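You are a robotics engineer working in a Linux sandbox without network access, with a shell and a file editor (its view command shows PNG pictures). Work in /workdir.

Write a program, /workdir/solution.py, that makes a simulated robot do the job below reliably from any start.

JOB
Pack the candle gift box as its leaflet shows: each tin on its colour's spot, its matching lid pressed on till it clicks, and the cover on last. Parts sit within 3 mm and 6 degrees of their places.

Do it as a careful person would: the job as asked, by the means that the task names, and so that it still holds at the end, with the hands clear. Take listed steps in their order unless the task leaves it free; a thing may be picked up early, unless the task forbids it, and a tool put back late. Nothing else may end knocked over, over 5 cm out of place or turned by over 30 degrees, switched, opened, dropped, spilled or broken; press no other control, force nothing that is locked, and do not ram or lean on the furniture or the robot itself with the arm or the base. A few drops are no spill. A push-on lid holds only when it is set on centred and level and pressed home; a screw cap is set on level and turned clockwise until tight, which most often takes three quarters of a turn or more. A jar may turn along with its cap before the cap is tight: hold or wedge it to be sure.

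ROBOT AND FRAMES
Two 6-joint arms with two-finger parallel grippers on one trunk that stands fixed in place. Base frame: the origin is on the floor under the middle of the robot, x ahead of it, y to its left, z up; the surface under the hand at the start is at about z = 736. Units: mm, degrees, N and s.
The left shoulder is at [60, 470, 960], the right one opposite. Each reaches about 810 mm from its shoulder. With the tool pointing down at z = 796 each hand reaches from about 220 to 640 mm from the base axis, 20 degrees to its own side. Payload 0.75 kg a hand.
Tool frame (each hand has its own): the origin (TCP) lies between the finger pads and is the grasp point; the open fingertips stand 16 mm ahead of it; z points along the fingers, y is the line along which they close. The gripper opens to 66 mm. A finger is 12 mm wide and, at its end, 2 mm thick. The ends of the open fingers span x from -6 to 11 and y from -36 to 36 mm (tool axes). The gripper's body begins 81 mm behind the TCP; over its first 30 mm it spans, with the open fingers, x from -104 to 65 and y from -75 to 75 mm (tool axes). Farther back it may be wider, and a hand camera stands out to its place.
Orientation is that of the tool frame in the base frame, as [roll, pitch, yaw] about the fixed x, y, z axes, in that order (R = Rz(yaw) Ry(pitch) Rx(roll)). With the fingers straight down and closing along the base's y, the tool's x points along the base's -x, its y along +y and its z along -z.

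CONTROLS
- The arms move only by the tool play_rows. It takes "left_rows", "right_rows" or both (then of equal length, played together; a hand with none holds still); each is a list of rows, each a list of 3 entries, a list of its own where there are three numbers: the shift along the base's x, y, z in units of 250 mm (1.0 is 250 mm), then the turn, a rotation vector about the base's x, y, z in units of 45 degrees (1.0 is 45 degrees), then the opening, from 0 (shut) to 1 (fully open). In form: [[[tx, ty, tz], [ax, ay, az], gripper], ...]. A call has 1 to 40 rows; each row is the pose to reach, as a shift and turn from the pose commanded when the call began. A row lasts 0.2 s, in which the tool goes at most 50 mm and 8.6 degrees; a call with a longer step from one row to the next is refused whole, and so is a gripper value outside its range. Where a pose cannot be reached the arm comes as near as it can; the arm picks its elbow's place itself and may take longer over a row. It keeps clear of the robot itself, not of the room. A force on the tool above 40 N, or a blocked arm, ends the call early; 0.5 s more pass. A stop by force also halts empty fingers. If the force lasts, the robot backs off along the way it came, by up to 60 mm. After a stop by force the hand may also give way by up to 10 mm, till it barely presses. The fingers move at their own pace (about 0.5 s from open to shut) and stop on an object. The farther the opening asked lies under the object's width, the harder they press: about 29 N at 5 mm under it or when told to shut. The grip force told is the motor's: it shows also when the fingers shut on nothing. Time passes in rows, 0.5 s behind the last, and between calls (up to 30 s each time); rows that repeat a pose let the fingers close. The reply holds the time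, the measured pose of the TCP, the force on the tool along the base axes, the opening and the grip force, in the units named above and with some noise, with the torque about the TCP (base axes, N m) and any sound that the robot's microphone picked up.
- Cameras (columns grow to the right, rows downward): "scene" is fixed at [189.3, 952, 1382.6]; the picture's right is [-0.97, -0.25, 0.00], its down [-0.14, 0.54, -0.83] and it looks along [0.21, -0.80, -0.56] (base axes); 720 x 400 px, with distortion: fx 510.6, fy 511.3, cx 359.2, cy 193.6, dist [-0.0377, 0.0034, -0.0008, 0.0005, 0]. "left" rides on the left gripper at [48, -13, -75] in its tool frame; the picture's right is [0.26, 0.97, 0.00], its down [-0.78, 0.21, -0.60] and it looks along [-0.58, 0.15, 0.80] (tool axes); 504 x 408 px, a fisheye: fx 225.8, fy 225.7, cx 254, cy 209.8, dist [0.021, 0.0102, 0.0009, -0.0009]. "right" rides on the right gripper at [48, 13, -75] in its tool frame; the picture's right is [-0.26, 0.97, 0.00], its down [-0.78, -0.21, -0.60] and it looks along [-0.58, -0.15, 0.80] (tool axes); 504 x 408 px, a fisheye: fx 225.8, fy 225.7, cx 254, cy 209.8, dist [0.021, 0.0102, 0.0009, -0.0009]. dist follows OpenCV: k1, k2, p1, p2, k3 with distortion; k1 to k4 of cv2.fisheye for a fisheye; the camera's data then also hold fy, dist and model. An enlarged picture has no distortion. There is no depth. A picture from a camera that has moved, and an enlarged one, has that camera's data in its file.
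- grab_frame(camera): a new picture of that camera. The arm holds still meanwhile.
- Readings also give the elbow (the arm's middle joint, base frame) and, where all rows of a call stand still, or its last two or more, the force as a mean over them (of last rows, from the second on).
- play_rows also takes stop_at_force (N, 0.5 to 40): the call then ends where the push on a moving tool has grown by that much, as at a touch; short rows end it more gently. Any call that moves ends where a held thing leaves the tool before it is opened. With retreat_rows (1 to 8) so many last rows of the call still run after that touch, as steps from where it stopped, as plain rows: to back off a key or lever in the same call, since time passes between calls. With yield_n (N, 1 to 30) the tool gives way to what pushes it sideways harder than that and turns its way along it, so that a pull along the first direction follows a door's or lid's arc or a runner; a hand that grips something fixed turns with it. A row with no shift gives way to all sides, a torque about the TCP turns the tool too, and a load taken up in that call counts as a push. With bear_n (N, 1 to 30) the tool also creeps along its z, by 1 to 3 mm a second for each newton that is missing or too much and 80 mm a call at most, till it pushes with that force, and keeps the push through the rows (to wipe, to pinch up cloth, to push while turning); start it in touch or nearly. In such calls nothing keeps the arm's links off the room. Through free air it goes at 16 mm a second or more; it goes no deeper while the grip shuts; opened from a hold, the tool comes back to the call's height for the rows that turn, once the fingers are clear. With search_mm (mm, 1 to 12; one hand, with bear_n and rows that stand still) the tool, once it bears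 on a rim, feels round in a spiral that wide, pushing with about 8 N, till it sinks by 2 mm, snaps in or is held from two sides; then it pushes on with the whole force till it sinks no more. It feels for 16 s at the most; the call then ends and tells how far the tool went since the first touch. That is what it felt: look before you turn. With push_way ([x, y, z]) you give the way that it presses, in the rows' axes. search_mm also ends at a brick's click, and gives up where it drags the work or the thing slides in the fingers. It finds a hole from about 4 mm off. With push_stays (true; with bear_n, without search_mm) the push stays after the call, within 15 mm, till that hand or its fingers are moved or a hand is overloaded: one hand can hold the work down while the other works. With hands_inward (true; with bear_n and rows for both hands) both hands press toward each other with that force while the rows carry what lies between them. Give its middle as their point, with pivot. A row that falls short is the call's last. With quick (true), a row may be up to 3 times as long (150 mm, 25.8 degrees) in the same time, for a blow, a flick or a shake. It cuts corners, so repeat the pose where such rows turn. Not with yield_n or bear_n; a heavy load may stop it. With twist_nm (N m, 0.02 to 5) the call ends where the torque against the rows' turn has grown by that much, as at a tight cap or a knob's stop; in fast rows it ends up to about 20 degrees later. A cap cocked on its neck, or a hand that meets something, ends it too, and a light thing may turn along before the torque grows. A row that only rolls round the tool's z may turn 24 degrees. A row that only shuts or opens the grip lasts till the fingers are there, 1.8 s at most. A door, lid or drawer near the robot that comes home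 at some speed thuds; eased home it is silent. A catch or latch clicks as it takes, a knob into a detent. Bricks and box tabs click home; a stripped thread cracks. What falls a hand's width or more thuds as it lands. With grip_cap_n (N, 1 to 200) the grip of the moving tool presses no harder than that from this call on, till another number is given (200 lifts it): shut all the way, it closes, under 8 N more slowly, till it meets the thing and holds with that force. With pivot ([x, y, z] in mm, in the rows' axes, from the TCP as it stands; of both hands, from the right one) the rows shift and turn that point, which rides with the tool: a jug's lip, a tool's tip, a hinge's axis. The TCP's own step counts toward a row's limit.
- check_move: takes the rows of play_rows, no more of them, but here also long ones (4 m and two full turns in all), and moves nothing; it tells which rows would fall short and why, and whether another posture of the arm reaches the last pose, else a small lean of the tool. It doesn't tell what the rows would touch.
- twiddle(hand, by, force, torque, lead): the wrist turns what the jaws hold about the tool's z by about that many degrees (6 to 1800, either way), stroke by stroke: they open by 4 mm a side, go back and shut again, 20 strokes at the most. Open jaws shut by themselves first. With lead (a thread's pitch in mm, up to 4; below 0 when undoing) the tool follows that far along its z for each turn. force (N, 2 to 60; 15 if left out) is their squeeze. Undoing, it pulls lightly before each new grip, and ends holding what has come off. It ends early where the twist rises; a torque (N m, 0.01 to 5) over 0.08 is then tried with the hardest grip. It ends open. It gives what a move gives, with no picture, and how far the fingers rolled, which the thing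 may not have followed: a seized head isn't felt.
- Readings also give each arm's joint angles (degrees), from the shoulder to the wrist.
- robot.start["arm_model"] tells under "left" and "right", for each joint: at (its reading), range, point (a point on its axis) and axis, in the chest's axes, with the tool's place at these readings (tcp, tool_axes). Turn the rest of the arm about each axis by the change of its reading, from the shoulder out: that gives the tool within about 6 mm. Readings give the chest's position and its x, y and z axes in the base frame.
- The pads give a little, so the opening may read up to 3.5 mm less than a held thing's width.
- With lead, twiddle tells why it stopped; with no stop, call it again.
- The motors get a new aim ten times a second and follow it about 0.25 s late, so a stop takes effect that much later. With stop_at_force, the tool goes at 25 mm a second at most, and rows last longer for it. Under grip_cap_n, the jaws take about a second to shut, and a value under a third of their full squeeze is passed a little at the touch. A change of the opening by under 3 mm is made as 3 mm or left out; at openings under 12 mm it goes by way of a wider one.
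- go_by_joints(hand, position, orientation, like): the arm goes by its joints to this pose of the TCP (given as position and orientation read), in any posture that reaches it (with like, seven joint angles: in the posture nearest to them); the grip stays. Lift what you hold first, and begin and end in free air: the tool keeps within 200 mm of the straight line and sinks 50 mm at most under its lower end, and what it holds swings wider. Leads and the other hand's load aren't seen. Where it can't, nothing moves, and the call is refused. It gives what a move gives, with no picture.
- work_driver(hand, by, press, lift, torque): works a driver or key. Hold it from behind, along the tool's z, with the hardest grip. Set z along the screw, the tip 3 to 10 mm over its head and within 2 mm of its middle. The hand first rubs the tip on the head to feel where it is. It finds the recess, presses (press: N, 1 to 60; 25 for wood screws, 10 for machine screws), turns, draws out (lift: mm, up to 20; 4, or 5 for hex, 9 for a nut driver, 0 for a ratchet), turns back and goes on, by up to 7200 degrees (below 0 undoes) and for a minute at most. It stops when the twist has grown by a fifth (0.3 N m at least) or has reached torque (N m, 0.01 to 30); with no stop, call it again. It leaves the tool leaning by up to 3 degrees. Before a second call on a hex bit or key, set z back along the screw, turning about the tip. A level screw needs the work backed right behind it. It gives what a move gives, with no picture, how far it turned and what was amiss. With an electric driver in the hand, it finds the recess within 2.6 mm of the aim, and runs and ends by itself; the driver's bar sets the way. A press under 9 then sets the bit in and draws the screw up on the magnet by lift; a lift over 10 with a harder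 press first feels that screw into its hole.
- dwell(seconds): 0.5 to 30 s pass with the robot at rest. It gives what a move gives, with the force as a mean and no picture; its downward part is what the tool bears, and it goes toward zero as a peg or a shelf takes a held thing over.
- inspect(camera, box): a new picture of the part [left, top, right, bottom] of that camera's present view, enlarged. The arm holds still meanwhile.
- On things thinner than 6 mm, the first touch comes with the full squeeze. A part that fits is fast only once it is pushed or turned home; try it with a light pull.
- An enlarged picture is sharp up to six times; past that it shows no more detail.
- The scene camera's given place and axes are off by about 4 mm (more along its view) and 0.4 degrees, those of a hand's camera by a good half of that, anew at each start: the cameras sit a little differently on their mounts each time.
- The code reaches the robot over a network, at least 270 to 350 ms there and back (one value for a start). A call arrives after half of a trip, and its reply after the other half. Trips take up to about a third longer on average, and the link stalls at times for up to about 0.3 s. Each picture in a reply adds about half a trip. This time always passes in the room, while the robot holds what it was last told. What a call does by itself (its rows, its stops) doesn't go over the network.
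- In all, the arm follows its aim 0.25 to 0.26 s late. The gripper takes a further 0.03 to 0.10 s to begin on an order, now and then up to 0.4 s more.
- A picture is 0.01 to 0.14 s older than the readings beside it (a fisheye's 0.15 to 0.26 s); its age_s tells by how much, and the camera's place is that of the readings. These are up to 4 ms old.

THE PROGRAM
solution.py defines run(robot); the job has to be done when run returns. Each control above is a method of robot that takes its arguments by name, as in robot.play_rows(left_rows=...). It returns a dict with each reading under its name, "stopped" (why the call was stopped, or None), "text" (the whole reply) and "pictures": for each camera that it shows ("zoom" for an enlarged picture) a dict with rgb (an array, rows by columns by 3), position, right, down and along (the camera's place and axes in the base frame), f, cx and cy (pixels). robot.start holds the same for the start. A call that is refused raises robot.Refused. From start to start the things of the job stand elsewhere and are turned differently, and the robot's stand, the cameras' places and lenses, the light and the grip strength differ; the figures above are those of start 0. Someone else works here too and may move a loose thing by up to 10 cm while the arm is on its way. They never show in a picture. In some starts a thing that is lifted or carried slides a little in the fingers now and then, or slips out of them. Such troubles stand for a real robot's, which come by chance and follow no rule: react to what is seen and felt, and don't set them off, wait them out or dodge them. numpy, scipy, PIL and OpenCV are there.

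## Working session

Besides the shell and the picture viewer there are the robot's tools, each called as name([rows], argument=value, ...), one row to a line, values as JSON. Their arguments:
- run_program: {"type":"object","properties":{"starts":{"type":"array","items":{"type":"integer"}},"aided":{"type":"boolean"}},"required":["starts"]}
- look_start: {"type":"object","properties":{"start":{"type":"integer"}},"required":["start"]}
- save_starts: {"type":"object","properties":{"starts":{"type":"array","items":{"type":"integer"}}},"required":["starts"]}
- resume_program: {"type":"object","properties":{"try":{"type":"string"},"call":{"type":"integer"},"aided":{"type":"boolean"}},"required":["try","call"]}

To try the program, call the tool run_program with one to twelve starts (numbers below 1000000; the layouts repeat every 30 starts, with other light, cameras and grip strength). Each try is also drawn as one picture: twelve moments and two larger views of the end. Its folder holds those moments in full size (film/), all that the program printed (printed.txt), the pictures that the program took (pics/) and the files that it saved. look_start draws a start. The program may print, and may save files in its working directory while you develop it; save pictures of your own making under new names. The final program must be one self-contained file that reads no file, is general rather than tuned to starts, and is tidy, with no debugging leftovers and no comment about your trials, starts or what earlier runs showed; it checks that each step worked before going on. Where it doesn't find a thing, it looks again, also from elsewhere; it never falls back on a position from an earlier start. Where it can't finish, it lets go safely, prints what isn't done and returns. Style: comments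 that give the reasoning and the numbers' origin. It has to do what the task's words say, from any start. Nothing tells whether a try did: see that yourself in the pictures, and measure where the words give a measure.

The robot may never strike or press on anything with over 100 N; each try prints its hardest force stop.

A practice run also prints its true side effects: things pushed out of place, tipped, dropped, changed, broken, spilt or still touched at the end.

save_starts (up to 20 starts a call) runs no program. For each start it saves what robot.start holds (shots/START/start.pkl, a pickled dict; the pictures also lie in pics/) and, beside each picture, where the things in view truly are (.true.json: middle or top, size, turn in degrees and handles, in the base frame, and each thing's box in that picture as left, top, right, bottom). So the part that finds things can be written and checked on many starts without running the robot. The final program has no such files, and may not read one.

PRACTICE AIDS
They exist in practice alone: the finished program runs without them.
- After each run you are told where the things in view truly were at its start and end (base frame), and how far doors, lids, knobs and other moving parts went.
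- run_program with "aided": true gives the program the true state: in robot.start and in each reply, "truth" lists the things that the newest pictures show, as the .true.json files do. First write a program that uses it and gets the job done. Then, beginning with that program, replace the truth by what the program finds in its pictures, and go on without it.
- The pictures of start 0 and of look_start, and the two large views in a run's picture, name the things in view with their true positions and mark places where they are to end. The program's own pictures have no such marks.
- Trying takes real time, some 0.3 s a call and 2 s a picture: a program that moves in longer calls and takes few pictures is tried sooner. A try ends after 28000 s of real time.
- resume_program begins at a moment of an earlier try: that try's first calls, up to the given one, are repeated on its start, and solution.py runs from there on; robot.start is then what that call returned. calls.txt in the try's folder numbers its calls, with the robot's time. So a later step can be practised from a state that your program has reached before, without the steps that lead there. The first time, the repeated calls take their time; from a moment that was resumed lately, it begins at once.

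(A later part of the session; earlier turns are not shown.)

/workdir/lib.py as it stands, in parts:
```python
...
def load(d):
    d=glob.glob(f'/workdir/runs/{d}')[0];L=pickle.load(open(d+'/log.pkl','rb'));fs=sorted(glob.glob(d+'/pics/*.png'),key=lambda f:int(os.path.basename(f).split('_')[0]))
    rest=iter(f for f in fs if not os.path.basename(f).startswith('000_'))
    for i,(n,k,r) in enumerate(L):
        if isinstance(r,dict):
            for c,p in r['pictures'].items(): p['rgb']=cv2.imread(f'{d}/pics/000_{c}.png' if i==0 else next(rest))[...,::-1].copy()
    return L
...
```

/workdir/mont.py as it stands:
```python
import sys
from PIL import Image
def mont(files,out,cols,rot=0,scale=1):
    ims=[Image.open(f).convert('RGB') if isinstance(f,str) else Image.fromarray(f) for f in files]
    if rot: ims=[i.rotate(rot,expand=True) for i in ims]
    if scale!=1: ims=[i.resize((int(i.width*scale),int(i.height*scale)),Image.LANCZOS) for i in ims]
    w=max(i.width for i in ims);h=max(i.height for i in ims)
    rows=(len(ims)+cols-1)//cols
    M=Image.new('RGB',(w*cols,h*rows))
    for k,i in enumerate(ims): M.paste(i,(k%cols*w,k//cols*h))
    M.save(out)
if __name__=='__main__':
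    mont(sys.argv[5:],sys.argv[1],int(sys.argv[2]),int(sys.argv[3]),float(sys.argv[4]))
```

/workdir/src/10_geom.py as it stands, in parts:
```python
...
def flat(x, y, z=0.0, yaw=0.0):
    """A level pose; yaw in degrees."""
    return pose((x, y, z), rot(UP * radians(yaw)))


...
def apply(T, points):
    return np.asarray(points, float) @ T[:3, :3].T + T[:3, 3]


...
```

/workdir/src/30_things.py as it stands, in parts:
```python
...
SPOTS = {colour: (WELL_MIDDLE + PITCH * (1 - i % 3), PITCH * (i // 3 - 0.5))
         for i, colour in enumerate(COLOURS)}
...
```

```bash
cd /workdir && cat src/70_plan.py src/80_job.py
```

```text
# ---------------------------------------------------------------- planning

PAD = np.array([4.6, 0.0, 12.5])    # the middle of the fingertips' pads (tool axes)
LEANS = (0, 10, 20, 27, 34, 42, 50)
WIDEST_HEADING = 125                # degrees either way; keeps the last joint off its stop


class Grip(NamedTuple):
    height: float       # of the pads on the thing
    width: float        # of the thing there
    gap: float          # of the fingers while they come down on it
    force: float        # N
    alongs: tuple       # places along the thing where it may be taken


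# Each is taken so high that the fingertips stay above the box's rim when it is in:
# a tin by its neck, the cover by the knot of its bow. Card gets a light grip.
GRIPS = {
    "divider": Grip(21.5, 3.0, 24, 200, (0, 20, 44)),
    "tin": Grip(36.5, 2 * NECK_RADIUS, FULL_GAP, 200, (0,)),
    "lid": Grip(8.0, 2 * LID_RADIUS, FULL_GAP, 200, (0,)),
    "matchbox": Grip(36.0, 2 * MATCHBOX_HALF[1], 42, 12, (0, 20)),
    "cover": Grip(42.0, 20.0, 42, 200, (0,)),
}


def skin(corners, step):
    """Points on the edges of a convex solid and on the lines across it."""
    corners = np.asarray(corners, float)
    points = np.vstack([np.linspace(a, b, int(2 * norm(b - a) / step) + 2)
                        for a, b in itertools.combinations(corners, 2)])
    return np.vstack([corners, points[np.unique(points // step, axis=0, return_index=True)[1]]])


CAMERA_BODY = ((22, 68), (-36, 36), (-115, -66))
HAND_SKIN = np.vstack([skin(list(itertools.product(*part)), 16) for part in (*PALM, CAMERA_BODY)])
FINGER_SKIN = np.vstack([skin(solid.corners, step) for solid, step in zip(finger_solids(1), (4, 10))])


def hand_points(gap):
    """Points on the hand, and the room that each needs: more, the farther from the tips."""
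    finger = FINGER_SKIN + (0, gap / 2, 0)
    points = np.vstack([HAND_SKIN, finger, finger * (1, -1, 1)])
    return points, 0.1 * (16 - points[:, 2])


def held_pose(body, lean, along):
    """Where a thing sits in the tool frame when taken with this lean."""
    tool = pose((-along, 0, GRIPS[body.kind].height + lean / 20), tool_axes(0, lean)) @ pose(-PAD)
    return inv(tool)


class Planner:
    """Chooses tool poses that an arm reaches and that touch nothing."""

    def __init__(self, scene):
        self.scene = scene

    def room(self, points, needs, ignore=()):
        """The least room that these points have to spare from the table and the things."""
        least = (points[:, 2] - self.scene.table.local[2, 3] - needs).min()
        for body in self.scene.things:
            if body.known and body not in ignore:
                local = apply(inv(body.pose), points)
                near = body.bounds.distance(local) - needs < least
                if near.any():
                    least = min(least, *((s.distance(local[near]) - needs[near]).min() for s in body.solids))
        return least

    def stance(self, arm, body, held, place, gap, margin=0.3):
        """The best (cost, tool pose) for a thing, held so, to stand at a place."""
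        points, needs = hand_points(gap)
        upper = points[:, 2] < 0
        options = []
        for turn in range(0, 360, 15 if body.colour else 180):
            tool = place @ flat(0, 0, 0, turn) @ inv(held)
            if abs(heading(tool)) < WIDEST_HEADING and arm.stretch(tool) < REACH[1]:
                # A hand that faces away from its shoulder is steadiest, a stretched arm less so.
                x, y, _ = tool[:3, 3] - arm.shoulder
                cost = (wrap(heading(tool) - degrees(np.arctan2(y, x))) / 90) ** 2
                options.append((cost + (max(0, arm.stretch(tool) - 550) / 35) ** 2, tool))
        best = (np.inf, None)
        for cost, tool in sorted(options, key=lambda option: option[0]):
            if cost >= best[0]:
                break
            placed = apply(tool, points)
            tips = self.room(placed[~upper], needs[~upper], [body])
            rest = self.room(placed[upper], needs[upper], [body] if body.pose is not place else [])
            cost += max(0, 2.5 - tips) + max(0, 8 - rest) / 4
            if (cost < best[0] and min(tips, rest - 2) > 4 * (margin - 1)
                    and all(arm.reaches(raised(tool, h), 10 * margin) for h in (0, 55))):
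                best = (cost, tool)
        return best

    def plan(self, arm, body, source, target):
        """The best (cost, held pose) for one arm to move a thing between two places."""
        grip, best = GRIPS[body.kind], (np.inf, None)
        for along, lean in itertools.product(grip.alongs, LEANS):
            cost, held = (lean / 22) ** 2 + max(0, lean - 34) / 2 + along / 15, held_pose(body, lean, along)
            for place, gap in ((target, grip.width + 7), (source, grip.gap)):
                if cost < best[0]:
                    cost += self.stance(arm, body, held, place, gap, 1.0)[0]
            if cost < best[0]:
                best = (cost, held)
        return best

    def relay(self, body, target, giver, taker):
        """The best (cost, held pose, free place on the table) to pass a round thing on."""
        scene = self.scene
        table = scene.table.local[2, 3]
        places = [flat(x, y, table) for x, y in scene.ground]
        places.sort(key=lambda T: max(norm((T[:3, 3] - arm.shoulder)[:2]) for arm in (giver, taker)))
        around = np.vstack([ring(r, 7, 16) for r in (10, 30, 47)])
        free = (T for T in places if self.room(apply(T, around), np.zeros(len(around)), [body]) > 0)
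        best = (np.inf, None, None)
        for place in itertools.islice(free, 0, 40, 5):
            cost, held = self.plan(giver, body, body.pose, place)
            cost += self.plan(taker, body, place, target)[0]
            if cost < np.inf:
                return cost, held, place
        return best

    def route(self, arm, goal):
        """Poses that lead up, across and down to a goal, no higher than need be."""
        points, needs = hand_points(arm.gap)
        if arm.held:
            load = apply(arm.held.local, skin(arm.held.bounds.corners, 12))
            points, needs = np.vstack([points, load]), np.r_[needs, np.zeros(len(load))]
        start = arm.pose
        level = min(start[2, 3], goal[2, 3])
        for back, lift in sorted(itertools.product((0, 50, 100), range(0, 150, 15)), key=sum):
            ends = [raised(T, max(0, level + lift - T[2, 3])) for T in (start, goal)]
            vias = [ends[0]] + [pose((-back, 0, 0)) @ T for T in ends if back] + [ends[1]]
            way = [T for a, b in zip(vias, vias[1:]) for T in arm.line(a, b, 25)]
            if all(arm.reaches(T) for T in vias) and all(
                    self.room(apply(T, points), needs, [arm.held]) > 14 for T in [ends[0]] + way):
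                vias.append(goal)
                return [b for a, b in zip([start] + vias, vias) if np.abs(a - b).max() > 1e-6]
        raise Trouble(f"the {arm.hand} arm has no clear way to {goal[:3, 3].round()}")
# ---------------------------------------------------------------- the job

# Views as (x, y, height over the table, heading, lean). They differ in every joint,
# which is what tells the joints' errors apart.
SURVEY = {
    "right": [(400, -200, 150, 70, 15), (430, -60, 140, 35, 25), (440, -230, 150, -45, 5),
              (400, -50, 130, 90, 20), (420, -200, 150, 20, -5), (330, -250, 190, 0, 10)],
    "left": [(330, 330, 190, 0, 10), (400, 380, 150, 45, 5), (380, 180, 140, -30, 25),
             (400, 200, 130, -90, 20), (370, 300, 150, -70, 10), (400, 300, 150, -20, -5)],
}
PARK = {"left": (290, 440, 220, 0, 0), "right": (290, -420, 220, 0, 0)}


class Job:
    def __init__(self, robot):
        self.scene = scene = Scene(robot)
        self.world, self.arms, self.planner = scene.world, scene.arms, Planner(scene)
        self.robot = robot

    def view(self, x, y, height, yaw, lean):
        return pose((x, y, self.scene.table.local[2, 3] + height), tool_axes(yaw, lean))

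    def other(self, arm):
        return self.arms["left" if arm.hand == "right" else "right"]

    def travel(self, arm, goal):
        arm.go(*self.planner.route(arm, goal))

    def park(self, arm):
        goal = self.view(*PARK[arm.hand])
        if norm(goal[:3, 3] - arm.pose[:3, 3]) > 30:
            self.travel(arm, goal)

    def survey(self):
        scene = self.scene
        for hand, arm in self.arms.items():
            scene.digest(arm, Picture(arm, self.robot.start["pictures"][hand]))
        self.arms["left"].go(self.view(*PARK["left"]))
        for hand, views in SURVEY.items():
            arm = self.arms[hand]
            self.park(self.other(arm))
            for view in views:
                arm.go(self.view(*view))
                scene.look(arm)
        scene.calibrate()
        corners = np.vstack([b.pose[:2, 3] for b in scene.things if b.known and b is not scene.leaflet])
        sides = ConvexHull(corners).equations
        cells = grid(range(200, 700, 10), range(-300, 400, 10), 1)
        scene.ground = cells[(cells @ sides.T).max(1) < 5, :2]

    @staticmethod
    def play(body):
        if body.kind == "divider":
            return spread(0.6, 0.5, 0.1, 1, 0.1, 1)
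        return spread(1.5, 1.5, 1.5, 2, 2, 0 if body.colour else 1.5)

    def pick(self, arm, body, held):
        scene, grip = self.scene, GRIPS[body.kind]
        self.park(self.other(arm))
        tool = self.planner.stance(arm, body, held, body.pose, grip.gap)[1]
        on_body = inv(body.pose) @ tool
        clear = body.high[2] - grip.height + 8

        def goal(height):
            return raised(body.pose @ on_body @ inv(arm.tool.local), height)

        def look():
            scene.look(arm)
            if not scene.seen(body) or norm((body.pose @ on_body - tool)[:3, 3]) > 8:
                raise Trouble(f"the {body.name} is not where it was")

        arm.opening = 1.0
        self.travel(arm, goal(clear + 25))
        look()
        arm.opening = grip.gap / FULL_GAP
        arm.go(goal(clear), step=12, learn=0.8)
        look()
        arm.settle(goal(clear), 2.0)
        arm.go(goal(0), step=6)
        arm.settle(goal(0), 1.4)
        reply = arm.grip(0, grip_cap_n=grip.force)
        note('gripped', body.name, arm.gap, reply[arm.hand + '_gripper_force'], tw(twist_to(arm.pose, goal(0))))  # DEV
        if not max(0.5, grip.width - 5) < arm.gap < grip.width + 2:
            note('BAD GRIP')  # DEV
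        local = inv(arm.tool.pose) @ body.pose
        local[1, 3] = 0
        self.world.put(body, arm.tool, self.play(body), local)
        arm.held = body
        arm.go(raised(arm.pose, 25), step=10, learn=0.8)
        scene.look(arm)
        note('held', scene.report.get(body), tw(twist_to(local, body.local)), 'tilt', tilt_of(body.pose), arm.gap)  # DEV

    def place(self, arm, body, parent, local, mouth, within):
        scene, grip = self.scene, GRIPS[body.kind]
        tool = self.planner.stance(arm, body, body.local, parent.pose @ local, grip.width + 7)[1]
        if tool is None:
            raise Trouble(f"the {body.name} cannot be put down as it is held")
        local = inv(parent.pose) @ tool @ body.local

        def goal(height):
            return raised(parent.pose @ local @ inv(arm.tool.local @ body.local), height)

        def look():
            self.world.loosen(body, 0.4 * self.play(body))
            old = body.local  # DEV
            scene.look(arm)
            note('  in hand', scene.report.get(body), scene.report.get(parent), tw(twist_to(old, body.local)), 'off', tw(twist_to(np.eye(4), inv(parent.pose @ local) @ body.pose)), arm.gap, arm.force)  # DEV

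        self.travel(arm, goal(mouth + 20))
        look()
        arm.go(goal(mouth + 5), step=8, learn=0.8)
        look()
        for _ in range(8):
            arm.settle(goal(mouth + 2), within, 5)
            for height in sorted({max(mouth - 9, 0), max(mouth - 19, 0), 0}, reverse=True):
                arm.go(goal(height - 1), step=20, learn=0)
                short = arm.pose[2, 3] - goal(height)[2, 3]
                note('  down', float(height), 'short', float(short), arm.force)  # DEV
                if short > 2:
                    break
            self.world.loosen(scene.box, scene.vague(scene.box, 0.4))
            look()
            if short <= 2 or body.kind in ("lid", "cover"):
                break
            note('BLOCKED')  # DEV
            arm.go(goal(mouth + 6), step=8, learn=0)
            look()
        if body.kind == "lid" and parent.name != "table":
            for force in (10, 17, 24, 31):
                reply = arm.push(apply(body.pose, (0, 0, 8)), arm.force * (0.5, 0.5, 1) - UP * force)
                note('PUSH', force, arm.force)  # DEV
                look()
                if "click" in reply["text"]:
                    break
        arm.grip(grip.width + 7, grip_cap_n=200)
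        arm.held = None
        if parent is scene.table:
            self.world.put(body, parent, scene.vague(body), local)
        else:
            self.world.put(body, parent, spread(1.5, 1.5, 1.5, 1, 1, 0 if body.colour else 1))
        arm.go(raised(arm.pose, 25), step=10, learn=0)
        arm.grip(FULL_GAP)
        scene.look(arm)
        note('placed', body.name, scene.report.get(body), tw(twist_to(local, body.local)))  # DEV

    def move(self, *what):
        for _ in range(3):
            try:
                return self.move_once(*what)
            except Trouble as trouble:
                note('TROUBLE', trouble)  # DEV
                if any(arm.held for arm in self.arms.values()):
                    for arm in self.arms.values():
                        self.scene.look(arm)
                    raise

    def move_once(self, body, parent, local, mouth, within):
        target = parent.pose @ local
        t0 = time.time()  # DEV
        options = [(*self.planner.plan(arm, body, body.pose, target), arm) for arm in self.arms.values()]
        cost, held, arm = min(options, key=lambda option: option[0])
        note('MOVE', body.name, [round(o[0], 1) for o in options], arm.hand, held is not None and 180 - tilt_of(held), time.time() - t0)  # DEV
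        if cost > 7 and body.colour:
            giver = min(self.arms.values(), key=lambda a: norm(a.shoulder - body.pose[:3, 3]))
            relayed, first, place = self.planner.relay(body, target, giver, self.other(giver))
            note('relay', relayed, place is not None and place[:2, 3], time.time() - t0)  # DEV
            if relayed + 2 < cost:
                self.pick(giver, body, first)
                self.place(giver, body, self.scene.table, flat(*place[:2, 3]), 0, 3)
                arm = self.other(giver)
                cost, held = self.planner.plan(arm, body, body.pose, parent.pose @ local)
        if held is None:
            raise Trouble(f"no arm can bring the {body.name} to its place")
        self.pick(arm, body, held)
        self.place(arm, body, parent, local, mouth, within)

    def run(self):
        scene, box = self.scene, self.scene.box
        self.survey()
        depth = BOX_RIM - BOX_FLOOR
        self.move(scene.dividers[0], box, flat(WELL_MIDDLE, 0, BOX_FLOOR), depth, 0.7)
        for divider, x in zip(scene.dividers[1:], CROSSINGS):
            self.move(divider, box, flat(x, 0, BOX_FLOOR, 90), depth, 0.7)
        for colour in COLOURS:
            self.move(scene.tins[colour], box, flat(*SPOTS[colour], BOX_FLOOR), depth, 1.3)
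        for colour in COLOURS:
            self.move(scene.lids[colour], scene.tins[colour], flat(0, 0, 30), 12, 0.9)
        self.move(scene.matchbox, box, flat(np.mean(POCKET_X), 0, BOX_FLOOR, 90), depth, 1.3)
        self.move(scene.cover, box, flat(0, 0, 14), 33, 1.0)


def run(robot):
    Job(robot).run()
```

```bash
cd /workdir && cat devtail.py lib.py build.py ov.py
```

```text
import re,pickle,time,traceback
np.set_printoptions(suppress=True,precision=2,linewidth=200,legacy="1.25")
LOG=[];DEV={'t':0,'truth':{},'n':0,'save':True,'out':[]}
def note(*a):
    DEV['out'].append(f"[{len(LOG)-1} {DEV['t']:.0f}s] "+' '.join(f'{x:.2f}' if isinstance(x,float) else re.sub(r'(\.\d\d)\d+',r'\1',re.sub(r' +',' ',str(x))) for x in a))
    if not DEV['save']: print(DEV['out'][-1])
def tw(t): return np.r_[t[:3],degrees(t[3:])]
def tname(n): return {'teal gift box':'box','teal box cover':'cover','long matchbox':'matchbox'}.get(n) or n.replace('candle ','').replace('tin lid','lid')
class Logged:
    def __init__(s,robot):
        s.r=robot;s.start=robot.start;s.Refused=robot.Refused;LOG.append(('start',{},robot.start));s.see(robot.start)
    def see(s,r):
        DEV['t']=r.get('t',DEV['t'])
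        for t in r.get('truth') or []: DEV['truth'][tname(t['name'])]=t
    def __getattr__(s,n):
        def f(**k):
            try: r=getattr(s.r,n)(**k)
            except s.Refused as e:
                LOG.append((n,k,str(e)));note('REFUSED',e);raise
            LOG.append((n,k,r));s.see(r)
            if n not in('grab_frame','inspect'):
                x=[l for l in r['text'].split('\n') if not l.startswith(('t:','left_','right_','chest','left joints','right joints','stops so far'))]
                if x: note('TEXT',x)
            return r
        return f
def overlay(pic,W,sc=2):
    im=cv2.resize(pic.rgb.astype(np.uint8),None,fx=sc,fy=sc,interpolation=cv2.INTER_CUBIC)
    if hasattr(W,'last'):
        e,off,s,miss,found=W.last
        for p,f in zip(e['pixels']+e['across']*(off-miss)[:,:1],found): cv2.circle(im,tuple(((p+.5)*sc-.5).round().astype(int)),1,(0,255,0) if f else(255,0,0),-1)
    return im
_digest=Scene.digest
def digest(S,arm,pic):
    t0=time.time();L=arm.tool.pose;_digest(S,arm,pic);tr=DEV['truth'];DEV['S']=S
    im=overlay(pic,S.world);DEV.setdefault('ov',{})[len(LOG)-1]=cv2.imencode('.jpg',im[...,::-1])[1]
    er={b.name:apply(b.pose,b.middle*(0,0,1))[:2]-tr[b.name]['centre'][:2] for b in S.things if b.known and b.name in tr and S.seen(b)}
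    x=''
    if er and 'box' in tr:
        E=np.array(list(er.values()));x=f"err {np.median(E,0).round(1)} spread {norm(E-np.median(E,0),axis=1).max():.1f} dz {S.table.local[2,3]-tr['box']['foot_top_z'][0]:.1f}"
    note('  look',arm.hand,f'{time.time()-t0:.1f}s jump',tw(twist_to(L,arm.tool.pose)).round(1),x,'missed',[(b.name,S.report[b][0],round(S.report[b][1],2).item()) for b in S.things if S.missed(b)],*(['unknown',u] if (u:=[b.name for b in S.things if not b.known]) else []))
Scene.digest=digest
_run=run
def run(robot):
    try: _run(Logged(robot))
    except Exception: note(traceback.format_exc());print(traceback.format_exc()[-200:])
    finally:
        if DEV['save']:
            open('notes.txt','w').write('\n'.join(DEV['out'])+'\n');pickle.dump(DEV.get('ov'),open('ov.pkl','wb'))
            for n,k,r in LOG:
                if isinstance(r,dict):
                    for p in r['pictures'].values(): p['rgb']=None
            pickle.dump(LOG,open('log.pkl','wb'))
import os;os.environ['OPENBLAS_NUM_THREADS']='1'
import pickle,time,json,glob,sys
for f in sorted(glob.glob('/workdir/src/*.py')): exec(compile(open(f).read(),f,'exec'))
if 'run' not in globals(): run=None
exec(compile(open('/workdir/devtail.py').read(),'/workdir/devtail.py','exec'));DEV['save']=False
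cv2.setNumThreads(1)
from mont import mont
def load(d):
    d=glob.glob(f'/workdir/runs/{d}')[0];L=pickle.load(open(d+'/log.pkl','rb'));fs=sorted(glob.glob(d+'/pics/*.png'),key=lambda f:int(os.path.basename(f).split('_')[0]))
    rest=iter(f for f in fs if not os.path.basename(f).startswith('000_'))
    for i,(n,k,r) in enumerate(L):
        if isinstance(r,dict):
            for c,p in r['pictures'].items(): p['rgb']=cv2.imread(f'{d}/pics/000_{c}.png' if i==0 else next(rest))[...,::-1].copy()
    return L
class Replay:
    class Refused(Exception): pass
    def __init__(s,L): s.L=L;s.start=L[0][2];s.i=0
    def __getattr__(s,n):
        def f(**k):
            s.i+=1;assert s.L[s.i][0]==n,(s.i,n);return s.L[s.i][2]
        return f
"""python build.py [final | extra dev files...]"""
import sys,glob,re
final=sys.argv[1:]==['final']
t='\n\n\n'.join(open(f).read().strip('\n') for f in sorted(glob.glob('/workdir/src/*.py')))+'\n'
if final: t=''.join(l for l in t.splitlines(True) if '# DEV' not in l)
else: t+=''.join('\n\n'+open(f).read() for f in sys.argv[1:]+['/workdir/devtail.py'])
open('/workdir/solution.py','w').write(t)
import sys,pickle,cv2
from mont import mont
O=pickle.load(open(f'runs/{sys.argv[1]}/ov.pkl','rb'));k=[int(a) for a in sys.argv[2:]]
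n=len(k);mont([cv2.imdecode(O[i],1)[...,::-1].copy() for i in k],'tmp/v.png',1 if n==1 else 2 if n<5 else 3,scale=1 if n==1 else .75 if n<5 else .55)
```

```bash
cd /workdir && grep -n "MOVE\|TROUBLE\|TEXT" runs/010_start8/notes.txt | cut -c1-170 | head -70; awk '/MOVE matchbox/{f=1} f' runs/010_start8/notes.txt | cut -c1-230
```

```text
19:[26 64s] MOVE long divider [1.2, inf] left 0.00 0.04
41:[48 105s] MOVE first short divider [2.7, inf] left 10.00 0.06
63:[70 144s] MOVE second short divider [3.6, inf] left 20.00 0.09
84:[91 179s] MOVE orange tin [inf, 9.0] right 42.00 0.36
112:[119 233s] MOVE blue tin [0.4, inf] left 10.00 0.04
134:[142 275s] MOVE green tin [2.2, inf] left 27.00 0.10
156:[164 313s] MOVE yellow tin [inf, inf] left False 0.17
198:[207 389s] MOVE pink tin [3.8, inf] left 34.00 0.14
223:[231 431s] MOVE purple tin [15.7, inf] left 50.00 0.33
263:[273 504s] MOVE orange lid [0.4, inf] left 10.00 0.12
290:[295 542s] TEXT ['heard: snap']
299:[302 551s] MOVE blue lid [0.2, inf] left 0.00 0.06
324:[323 589s] TEXT ['heard: snap']
333:[330 599s] MOVE green lid [0.4, inf] left 0.00 0.08
365:[354 644s] TEXT ['heard: snap']
371:[359 651s] MOVE yellow lid [2.4, inf] left 27.00 0.16
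394:[379 690s] TEXT ['heard: snap']
406:[388 707s] MOVE pink lid [1.4, inf] left 20.00 0.12
436:[413 755s] TEXT ['heard: snap']
442:[418 762s] MOVE purple lid [0.1, inf] left 0.00 0.04
468:[442 809s] TEXT ['heard: snap']
481:[451 821s] MOVE matchbox [1.8, inf] left 0.00 0.04
503:[472 863s] MOVE cover [1.2, inf] left 0.00 0.04
[451 821s] MOVE matchbox [1.8, inf] left 0.00 0.04
[453 827s]  look left 0.9s jump [-1.2 -0.1 0.5 0. -0. 0.1] err [-1. 3.2] spread 1.5 dz 1.0 missed [('box', 304, 0.54), ('blue lid', 35, 0.14), ('blue tin', 54, 0.0), ('green tin', 30, 0.37), ('purple tin', 67, 0.03)]
[455 830s]  look left 0.9s jump [ 0.1 -0.1 -0.1 0.1 0.1 -0. ] err [-0.7 3.2] spread 1.4 dz 1.0 missed [('box', 277, 0.53), ('blue tin', 28, 0.0), ('green tin', 31, 0.16), ('purple tin', 43, 0.0)]
[455 830s]  settle 0 [ 0.59 -0.08 0.48 -0.28 -0.12 0.48]
[456 833s]  settle 0 [-0.23 -0.17 0.63 0.05 -0.09 0.09]
[457 836s] gripped matchbox 19.40 10.30 [ 0.97 -1.95 2.24 -0.11 -0.33 -0.71]
[459 838s]  look left 0.8s jump [ 0.1 0.4 -0.2 0.1 0.2 -0. ] err [-0.7 3.2] spread 1.3 dz 1.0 missed [('box', 213, 0.53), ('blue lid', 27, 0.11), ('blue tin', 35, 0.03), ('green tin', 31, 0.35), ('purple tin', 63, 0.02)]
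[459 838s] held (65, 0.75) [ 0.66 0.31 -0.3 0. -0.1 -0.56] tilt 0.22 19.40
[461 845s] REFIT [('orange lid', (39, 0.46), (37, 0.91))]
[461 845s]  look left 1.5s jump [ 0.3 0.5 1. -0. 0.1 -0. ] err [-0.7 2.7] spread 1.6 dz 1.0 missed [('blue lid', 28, 0.14), ('blue tin', 79, 0.08), ('purple tin', 45, 0.07)]
[461 845s]  in hand (81, 0.76) (183, 0.58) [ 0.37 -0.32 -0.82 0.1 0.83 -0.1 ] off [ 0.33 0.02 51.84 -0.47 0.66 0.39] 19.40 [0.7 0. 1.2]
[463 849s]  look left 0.8s jump [-0.2 -0.4 -0.2 0. 0.1 -0. ] err [-0.9 2.7] spread 1.7 dz 1.0 missed [('matchbox', 82, 0.55), ('blue tin', 84, 0.11), ('purple tin', 34, 0.0)]
[463 849s]  in hand (82, 0.54) (160, 0.61) [ 0.17 0. -0.35 -0.08 0.2 0. ] off [-0.13 -0.18 34.75 0.31 0.46 0.15] 19.40 [ 1.1 -0.9 1. ]
[463 849s]  settle 0 [-0.26 0.39 -3.33 -0.26 -0.49 -0.15]
[464 852s]  settle 1 [ 0.29 -0.27 0.37 -0.07 -0.19 -0.2 ]
[465 854s]  down 20.40 short -1.22 [-1.6 1.2 0.6]
[466 855s]  down 10.40 short -0.76 [ 0.4 -0.8 0.7]
[467 856s]  down 0.00 short 1.80 [ 0.3 -0.2 3.4]
[468 856s]  look left 0.7s jump [-0.6 -0.1 0.1 0.1 0. 0.1] err [-1.2 2.5] spread 1.6 dz 1.0 missed [('orange tin', 28, 0.07), ('blue tin', 74, 0.05), ('purple tin', 41, 0.02)]
[468 856s]  in hand (78, 0.91) (199, 0.57) [ 0.68 0.16 0.39 -0.11 0.74 0.13] off [ 0.32 -1.12 1.52 -0.11 0.54 -0.02] 19.40 [ 0.3 -0.2 3.4]
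[472 863s]  look left 1.4s jump [ 0.4 -0.2 0.1 0.2 -0.1 -0. ] err [-1.1 2.3] spread 1.5 dz 1.0 missed [('box', 274, 0.55), ('blue tin', 75, 0.09), ('yellow tin', 47, 0.04)]
[472 863s] placed matchbox (102, 0.96) [ 0.82 -0.2 2.05 -1.26 0.33 -0.04]
[472 863s] MOVE cover [1.2, inf] left 0.00 0.04
[474 870s]  look left 1.3s jump [ 0. 0.1 0.1 -0.1 0.1 0.1] err [-0.7 1.3] spread 3.0 dz 1.0 missed [('box', 80, 0.39), ('yellow tin', 25, 0.24), ('purple tin', 45, 0.0)]
[476 874s]  look left 0.8s jump [-0.2 -0.1 -0.4 0.1 0.1 -0.1] err [-1.2 2.1] spread 0.8 dz 1.0 missed [('box', 42, 0.45), ('yellow tin', 26, 0.27), ('purple tin', 27, 0.0)]
[476 874s]  settle 0 [-0.6 -1.23 0.78 -0.29 0.03 -0.14]
[477 877s]  settle 0 [-1.21 -0.08 0.34 -0.23 0.12 0.03]
[478 879s] gripped cover 19.30 33.80 [-1.51 0.64 0.45 0.07 0.26 0.23]
[480 881s]  look left 0.1s jump [-0.1 0.5 -0.1 0.1 0.1 0.1] err [-1.3 3.2] spread 0.0 dz 1.0 missed []
[480 881s] held (164, 0.92) [-0.7 -0.17 -0.69 0.18 -0.34 0.22] tilt 0.45 19.30
[482 885s]  look left 0.1s jump [-0.5 0.2 0. 0. 0.1 -0.1] err [-0.5 3. ] spread 0.0 dz 1.0 missed []
[482 885s]  in hand (153, 0.96) None [ 0.25 0.42 -0.26 -0.68 0.26 -0.07] off [-0.71 -2.83 53.73 0.42 0.46 -0.09] 19.30 [0.1 0.8 0.3]
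[484 888s]  look left 0.1s jump [-0.2 0.1 0.1 0.1 0.2 0. ] err [-0.6 3.4] spread 0.0 dz 1.0 missed []
[484 888s]  in hand (163, 0.98) None [-0.3 -0.34 0.42 0.59 -0.29 0.07] off [ 0.55 -0.36 37.23 -0.43 -0.19 -0.19] 19.30 [ 0.8 -1. -0.3]
[484 888s]  settle 0 [-0.06 0.37 -2.24 0.23 -0.41 0.19]
[485 891s]  settle 1 [ 0.68 0.01 0.91 0.1 -0.37 -0.18]
[486 892s]  down 24.00 short -0.76 [0.1 1. 0.3]
[487 894s]  down 14.00 short -0.91 [0.7 0.4 1.2]
[488 895s]  down 0.00 short 1.83 [-1.5 2.8 7.4]
[489 895s]  look left 0.9s jump [-0.3 0. 0.2 0.1 0.1 0. ] err [-0.5 2.5] spread 0.0 dz 1.0 missed [('purple tin', 48, 0.02)]
[489 895s]  in hand (156, 0.98) None [ 0.17 0.09 -0.07 -0.14 0.21 0.01] off [ 1.02 0.25 2.09 -0.17 0.35 0.17] 19.30 [-1.5 2.8 7.4]
[493 903s]  look left 0.9s jump [-0. 0.2 0.5 0.1 0.1 0. ] err [-0.6 2.7] spread 0.0 dz 1.1 missed [('purple tin', 68, 0.0)]
[493 903s] placed cover (269, 0.99) [ 1.15 0.5 1.64 -0.12 -0.09 0.22]
```

```bash
cd /workdir && ls runs/010_start8 runs/010_start8/film; cat shots/8/pics/*scene*.true.json | python -c "
import json,sys
d=json.load(sys.stdin)
for t in (d if isinstance(d,list) else d.get('things',d)): print(t)" | cut -c1-330 | head -30
```

```text
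runs/010_start8:
calls.txt
film
film.png
log.pkl
notes.txt
ov.pkl
pics
printed.txt
solution.py

runs/010_start8/film:
00_0s.png
01_39s.png
02_79s.png
03_103s.png
04_149s.png
05_211s.png
06_297s.png
07_419s.png
08_577s.png
09_681s.png
10_800s.png
11_903s.png
{'name': 'teal gift box', 'centre': [440.0, 207.0, 753.0], 'size': [212.0, 125.0, 33.0], 'yaw': -84.0, 'tilt': 0, 'foot_top_z': [737.0, 770.0], 'box': [264, 178, 351, 260]}
{'name': 'long divider', 'centre': [351.0, 430.0, 756.0], 'size': [177.0, 3.0, 28.0], 'yaw': -93.0, 'tilt': 0, 'foot_top_z': [742.0, 770.0], 'box': [280, 263, 329, 347]}
{'name': 'short divider', 'centre': [315.0, 432.0, 756.0], 'size': [117.0, 3.0, 28.0], 'yaw': -93.0, 'tilt': 0, 'foot_top_z': [742.0, 770.0], 'box': [310, 279, 341, 339]}
{'name': 'short divider', 'centre': [279.0, 434.0, 756.0], 'size': [117.0, 3.0, 28.0], 'yaw': -93.0, 'tilt': 0, 'foot_top_z': [742.0, 770.0], 'box': [331, 285, 359, 346]}
{'name': 'purple candle tin', 'centre': [591.0, -32.0, 758.0], 'size': [52.0, 52.0, 42.0], 'yaw': -128.0, 'tilt': 0, 'foot_top_z': [737.0, 779.0], 'box': [283, 135, 304, 159]}
{'name': 'pink candle tin', 'centre': [412.0, -134.0, 758.0], 'size': [52.0, 52.0, 42.0], 'yaw': -108.0, 'tilt': 0, 'foot_top_z': [737.0, 779.0], 'box': [363, 127, 382, 150]}
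{'name': 'yellow candle tin', 'centre': [605.0, -129.0, 758.0], 'size': [52.0, 52.0, 42.0], 'yaw': -96.0, 'tilt': 0, 'foot_top_z': [737.0, 779.0], 'box': [294, 118, 314, 139]}
{'name': 'green candle tin', 'centre': [488.0, -43.0, 758.0], 'size': [52.0, 52.0, 42.0], 'yaw': -74.0, 'tilt': 0, 'foot_top_z': [737.0, 779.0], 'box': [322, 139, 343, 163]}
{'name': 'blue candle tin', 'centre': [482.0, 46.0, 758.0], 'size': [52.0, 52.0, 42.0], 'yaw': -46.0, 'tilt': 0, 'foot_top_z': [737.0, 779.0], 'box': [310, 157, 332, 182]}
{'name': 'orange candle tin', 'centre': [496.0, -127.0, 758.0], 'size': [52.0, 52.0, 42.0], 'yaw': -40.0, 'tilt': 0, 'foot_top_z': [737.0, 779.0], 'box': [332, 124, 351, 146]}
{'name': 'long matchbox', 'centre': [330.0, 220.0, 758.0], 'size': [110.0, 20.0, 42.0], 'yaw': -81.0, 'tilt': 0, 'foot_top_z': [737.0, 779.0], 'box': [348, 203, 368, 255]}
{'name': 'teal box cover', 'centre': [460.0, 470.0, 765.0], 'size': [221.0, 134.0, 57.0], 'yaw': -85.0, 'tilt': 0, 'foot_top_z': [737.0, 794.0], 'box': [167, 248, 298, 374]}
{'name': 'purple tin lid', 'centre': [315.0, 38.0, 744.0], 'size': [54.0, 52.0, 14.0], 'yaw': -81.0, 'tilt': 0, 'foot_top_z': [737.0, 751.0], 'box': [378, 177, 401, 195]}
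{'name': 'pink tin lid', 'centre': [399.0, -52.0, 744.0], 'size': [54.0, 52.0, 14.0], 'yaw': -80.0, 'tilt': 0, 'foot_top_z': [737.0, 751.0], 'box': [357, 152, 378, 169]}
{'name': 'yellow tin lid', 'centre': [324.0, -132.0, 744.0], 'size': [54.0, 52.0, 14.0], 'yaw': -91.0, 'tilt': 0, 'foot_top_z': [737.0, 751.0], 'box': [395, 142, 415, 157]}
{'name': 'green tin lid', 'centre': [322.0, 112.0, 744.0], 'size': [54.0, 52.0, 14.0], 'yaw': -89.0, 'tilt': 0, 'foot_top_z': [737.0, 751.0], 'box': [365, 194, 390, 214]}
```

View /workdir/runs/010_start8/film.png

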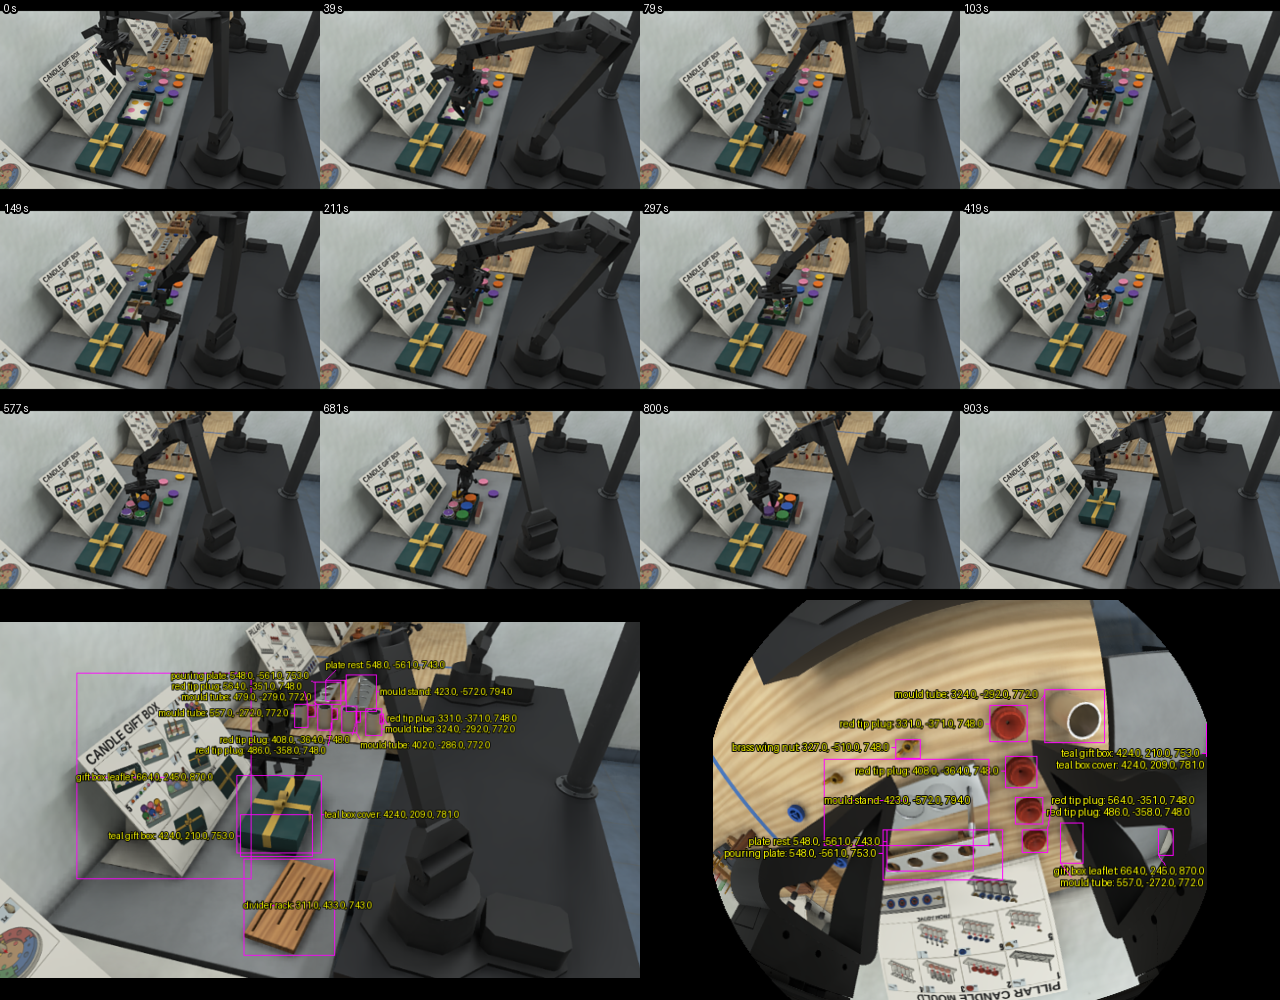

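```bash
cd /workdir && python ov.py 010_start8 472 455 493 484 && sed -n 263,298p runs/010_start8/notes.txt | cut -c1-220
```

```text
[273 504s] MOVE orange lid [0.4, inf] left 10.00 0.12
[275 509s]  look left 0.1s jump [-0.1 -0.1 -0.8 0. 0.1 -0.1] err [-0.5 2.8] spread 0.9 dz 0.8 missed []
[277 511s]  look left 0.1s jump [-0.4 -0.2 -0. 0. 0.1 -0.1] err [-0.5 2.8] spread 0.9 dz 0.8 missed []
[277 511s]  settle 0 [-0.81 1.32 -3.75 0.18 0.22 -0.12]
[278 514s]  settle 0 [-0.44 0.3 -0.75 0.03 0.18 -0.1 ]
[279 516s] gripped orange lid 52.20 33.20 [-0.54 0.31 -0.25 0.12 0.23 -0.2 ]
[281 518s]  look left 0.1s jump [-0.3 0.3 -0. -0. 0.1 0. ] err [-0.5 2.9] spread 0.9 dz 0.8 missed []
[281 518s] held (76, 1.0) [-0.45 0.04 0.12 -0.08 -0.22 0.01] tilt 0.19 52.20
[283 521s]  look left 0.6s jump [-0.3 -0.4 0.3 0.1 0.1 -0. ] err [-1.3 2.8] spread 1.0 dz 0.8 missed [('orange tin', 49, 0.45)]
[283 521s]  in hand (75, 0.77) (49, 0.44) [ 0.17 -0.1 -0.3 -0. 0.13 0. ] off [-0.48 0.22 34.38 0.12 -0.01 0.03] 51.50 [ 3.2 -2.9 -1.4]
[285 524s] REFIT [('orange tin', (33, 0.24), (34, 0.58))]
[285 524s]  look left 1.0s jump [-0.4 0.1 -0. 0.1 0. -0. ] err [-1.3 2.9] spread 1.4 dz 0.8 missed [('blue tin', 123, 0.47), ('yellow tin', 31, 0.42)]
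[285 524s]  in hand (69, 0.92) (34, 0.58) [-0.16 -0.06 0.03 0.18 -0.25 -0.03] off [ 1.06 0.37 18.16 -0.2 4.64 0.04] 51.50 [ 0.1 -0.4 0.7]
[285 524s]  settle 0 [-1.43 -0.61 -4.14 0.77 -4.58 -0.03]
[286 528s]  settle 1 [ 0.6 0.84 0.28 0.02 -0.28 0.28]
[287 530s]  settle 2 [ 0.69 0.05 1.69 -0.12 -0.26 0.16]
[288 532s]  down 3.00 short 0.84 [-1.4 0.7 5. ]
[289 533s]  down 0.00 short 3.53 [-4.2 3.3 5.2]
[290 533s] REFIT [('orange tin', (41, 0.02), (41, 0.53))]
[290 533s]  look left 0.9s jump [-0.1 0.1 -0.2 0. 0.1 -0. ] err [-1. 3.] spread 1.2 dz 0.8 missed []
[290 533s]  in hand (67, 0.86) (41, 0.53) [-0.14 0.06 0.13 -0.12 -0.2 0.02] off [-0.32 0.01 4.85 -0.18 -2.62 0.04] 51.50 [-4.2 3.3 5.2]
[291 536s] PUSH 10 [-0.7 0.6 8.5]
[292 536s]  look left 0.4s jump [-0. 0.1 -0.2 0.1 0.1 -0.1] err [-1.1 3.1] spread 1.1 dz 0.8 missed [('orange tin', 43, 0.49)]
[292 536s]  in hand (67, 0.83) (43, 0.48) [ 0.05 0.05 -0.01 -0.03 0.35 0.01] off [ 0.12 -0.24 3.39 0.48 -2.16 0.24] 51.50 [-0.7 0.6 8.5]
[293 539s] PUSH 17 [-0.3 -0.3 16.5]
[294 539s]  look left 0.4s jump [-0.2 0. 0.2 0.1 0.1 0. ] err [-1. 3.2] spread 1.1 dz 0.8 missed [('orange tin', 46, 0.48)]
[294 539s]  in hand (69, 0.88) (46, 0.47) [-0.08 -0.11 -0.46 1.07 0.65 -0.19] off [ 0.11 -0.03 2.4 0.65 -1.01 0.43] 51.50 [-0.3 -0.3 16.5]
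[295 542s] TEXT ['heard: snap']
[295 542s] PUSH 24 [ 1.4 -1.3 20.4]
[296 542s]  look left 0.6s jump [-0.3 0.2 0.1 0.1 0.1 0. ] err [-1.1 3.1] spread 0.8 dz 0.8 missed [('orange tin', 31, 0.45), ('purple tin', 27, 0.44)]
[296 542s]  in hand (62, 0.83) (31, 0.45) [-0.07 -0.24 -0.79 1.58 0.48 -0.29] off [-0.86 0.62 2.1 0.03 0.98 0.71] 51.70 [ 1.4 -1.3 20.4]
[297 544s] PUSH 31 [ 3.7 -3.5 23.5]
[298 544s]  look left 0.7s jump [-0.3 0.1 -0.1 0. 0.1 0. ] err [-1.1 3.2] spread 0.9 dz 0.8 missed [('orange lid', 40, 0.35), ('orange tin', 102, 0.0)]
[298 544s]  in hand (40, 0.35) (102, 0.0) [-0.61 -0.5 1.01 0.09 -1. -0.07] off [-3.22 2.96 -7.13 -0.05 1.22 0.9 ] 51.50 [ 3.7 -3.5 23.5]
[302 551s]  look left 1.8s jump [ 0.4 -0.2 -0.3 -0.1 0.1 0.1] err [-0.7 2.4] spread 1.5 dz 0.8 missed [('box', 264, 0.43), ('blue tin', 123, 0.46)]
[302 551s] placed orange lid (60, 0.86) [-1.48 0.78 -0.31 -0.63 1.66 0.9 ]
```

View /workdir/tmp/v.png

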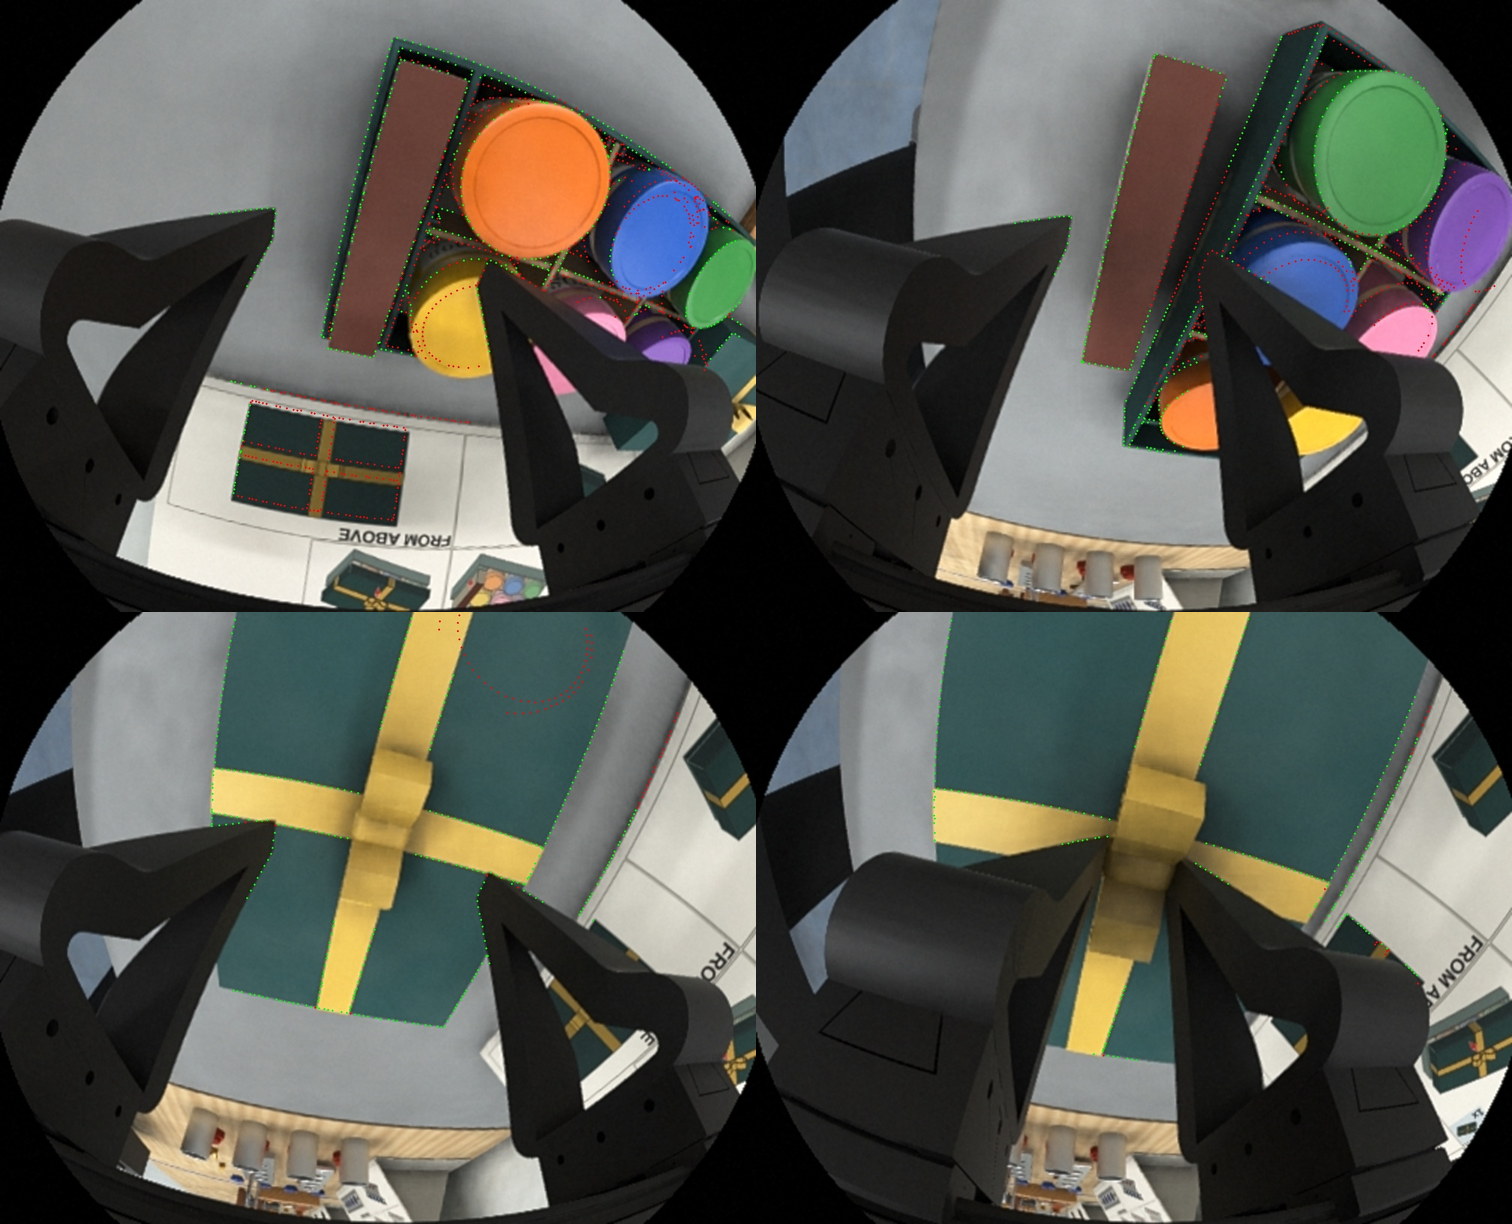

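```bash
cd /workdir && cat > tmp/a.py <<'E'
from lib import *
L=pickle.load(open('runs/010_start8/log.pkl','rb'))
def rel(i):
    tr=L[i][2]['truth'];b=[t for t in tr if t['name']=='teal gift box'][0];B=flat(*b['centre'][:2],b['foot_top_z'][0],b['yaw'])
    for t in tr:
        p=apply(inv(B),t['centre']);c=t['name'].split()[0]
        if norm(p[:2])<130: print(i,t['name'],p.round(1),(p[:2]-SPOTS[c]).round(1) if c in SPOTS else '',np.array(t['foot_top_z'])-B[2,3],t['tilt'])
rel(273);rel(472);rel(493)
print(L[0][2]['arm_model']['left']['range'])
for s in (1,2,9):
    L=pickle.load(open(f'runs/010_start{s}/log.pkl','rb'))
    for i,(n,k,r) in enumerate(L):
        if isinstance(r,dict) and r.get('stopped') and 'left the' in r['stopped']:
            h='left' if 'left_rows' in k else 'right'
            pr=[x[2] for x in L[:i] if x[0]=='play_rows'][-1]
            print(s,i,h,len(k[h+'_rows']),pr['t'],pr[h+'_position'],r['t'],r[h+'_position'],[l for l in r['text'].split('\n') if not l.startswith(('left_','right_','chest'))])
E
PYTHONPATH=. python tmp/a.py; grep -h "MOVE\|TROUBLE" runs/010_start{1,2,9}/notes.txt | cut -c1-100
```

```text
[26 67s] MOVE long divider [1.2, inf] left 0.00 0.12
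[80 170s] MOVE first short divider [2.6, inf] left 10.00 0.06
[104 215s] MOVE second short divider [2.6, inf] left 10.00 0.06
[189 373s] MOVE orange tin [inf, 2.9] right 34.00 0.18
[257 487s] MOVE blue tin [4.9, inf] left 34.00 0.24
[281 540s] MOVE green tin [inf, inf] left False 0.19
[325 624s] MOVE yellow tin [inf, inf] left False 0.18
[368 706s] MOVE pink tin [inf, inf] left False 0.28
[378 729s] TROUBLE the right arm was stopped: stopped in row 8 (right hand): the held thing left the
[26 68s] MOVE long divider [1.2, inf] left 0.00 0.05
[49 112s] MOVE first short divider [2.6, inf] left 10.00 0.06
[79 165s] MOVE second short divider [2.5, inf] left 10.00 0.06
[104 211s] MOVE orange tin [inf, 2.6] right 34.00 0.21
[111 227s] TROUBLE the right arm was stopped: stopped in row 1 (right hand): the force on the tool p
[111 227s] MOVE orange tin [inf, 2.7] right 34.00 0.20
[134 264s] MOVE blue tin [1.7, inf] left 20.00 0.10
[148 298s] TROUBLE the left arm was stopped: stopped in row 7 (left hand): the held thing left the t
[26 68s] MOVE long divider [1.0, inf] left 0.00 0.09
[51 118s] MOVE first short divider [2.5, inf] left 10.00 0.06
[73 156s] MOVE second short divider [2.4, inf] left 10.00 0.06
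[96 198s] MOVE orange tin [inf, 2.1] right 27.00 0.14
[121 243s] MOVE blue tin [2.2, 9.5] left 27.00 0.11
[146 291s] MOVE green tin [8.5, inf] left 42.00 0.13
[156 313s] TROUBLE the right arm was stopped: stopped in row 5 (right hand): the held thing left theTraceback (most recent call last):
  File "/workdir/tmp/a.py", line 1, in <module>
    from lib import *
  File "/workdir/lib.py", line 3, in <module>
    for f in sorted(glob.glob('/workdir/src/*.py')): exec(compile(open(f).read(),f,'exec'))
                                                     ~~~~^^^^^^^^^^^^^^^^^^^^^^^^^^^^^^^^^^
  File "/workdir/src/00_head.py", line 5, in <module>
    import cv2
ModuleNotFoundError: No module named 'cv2'
```

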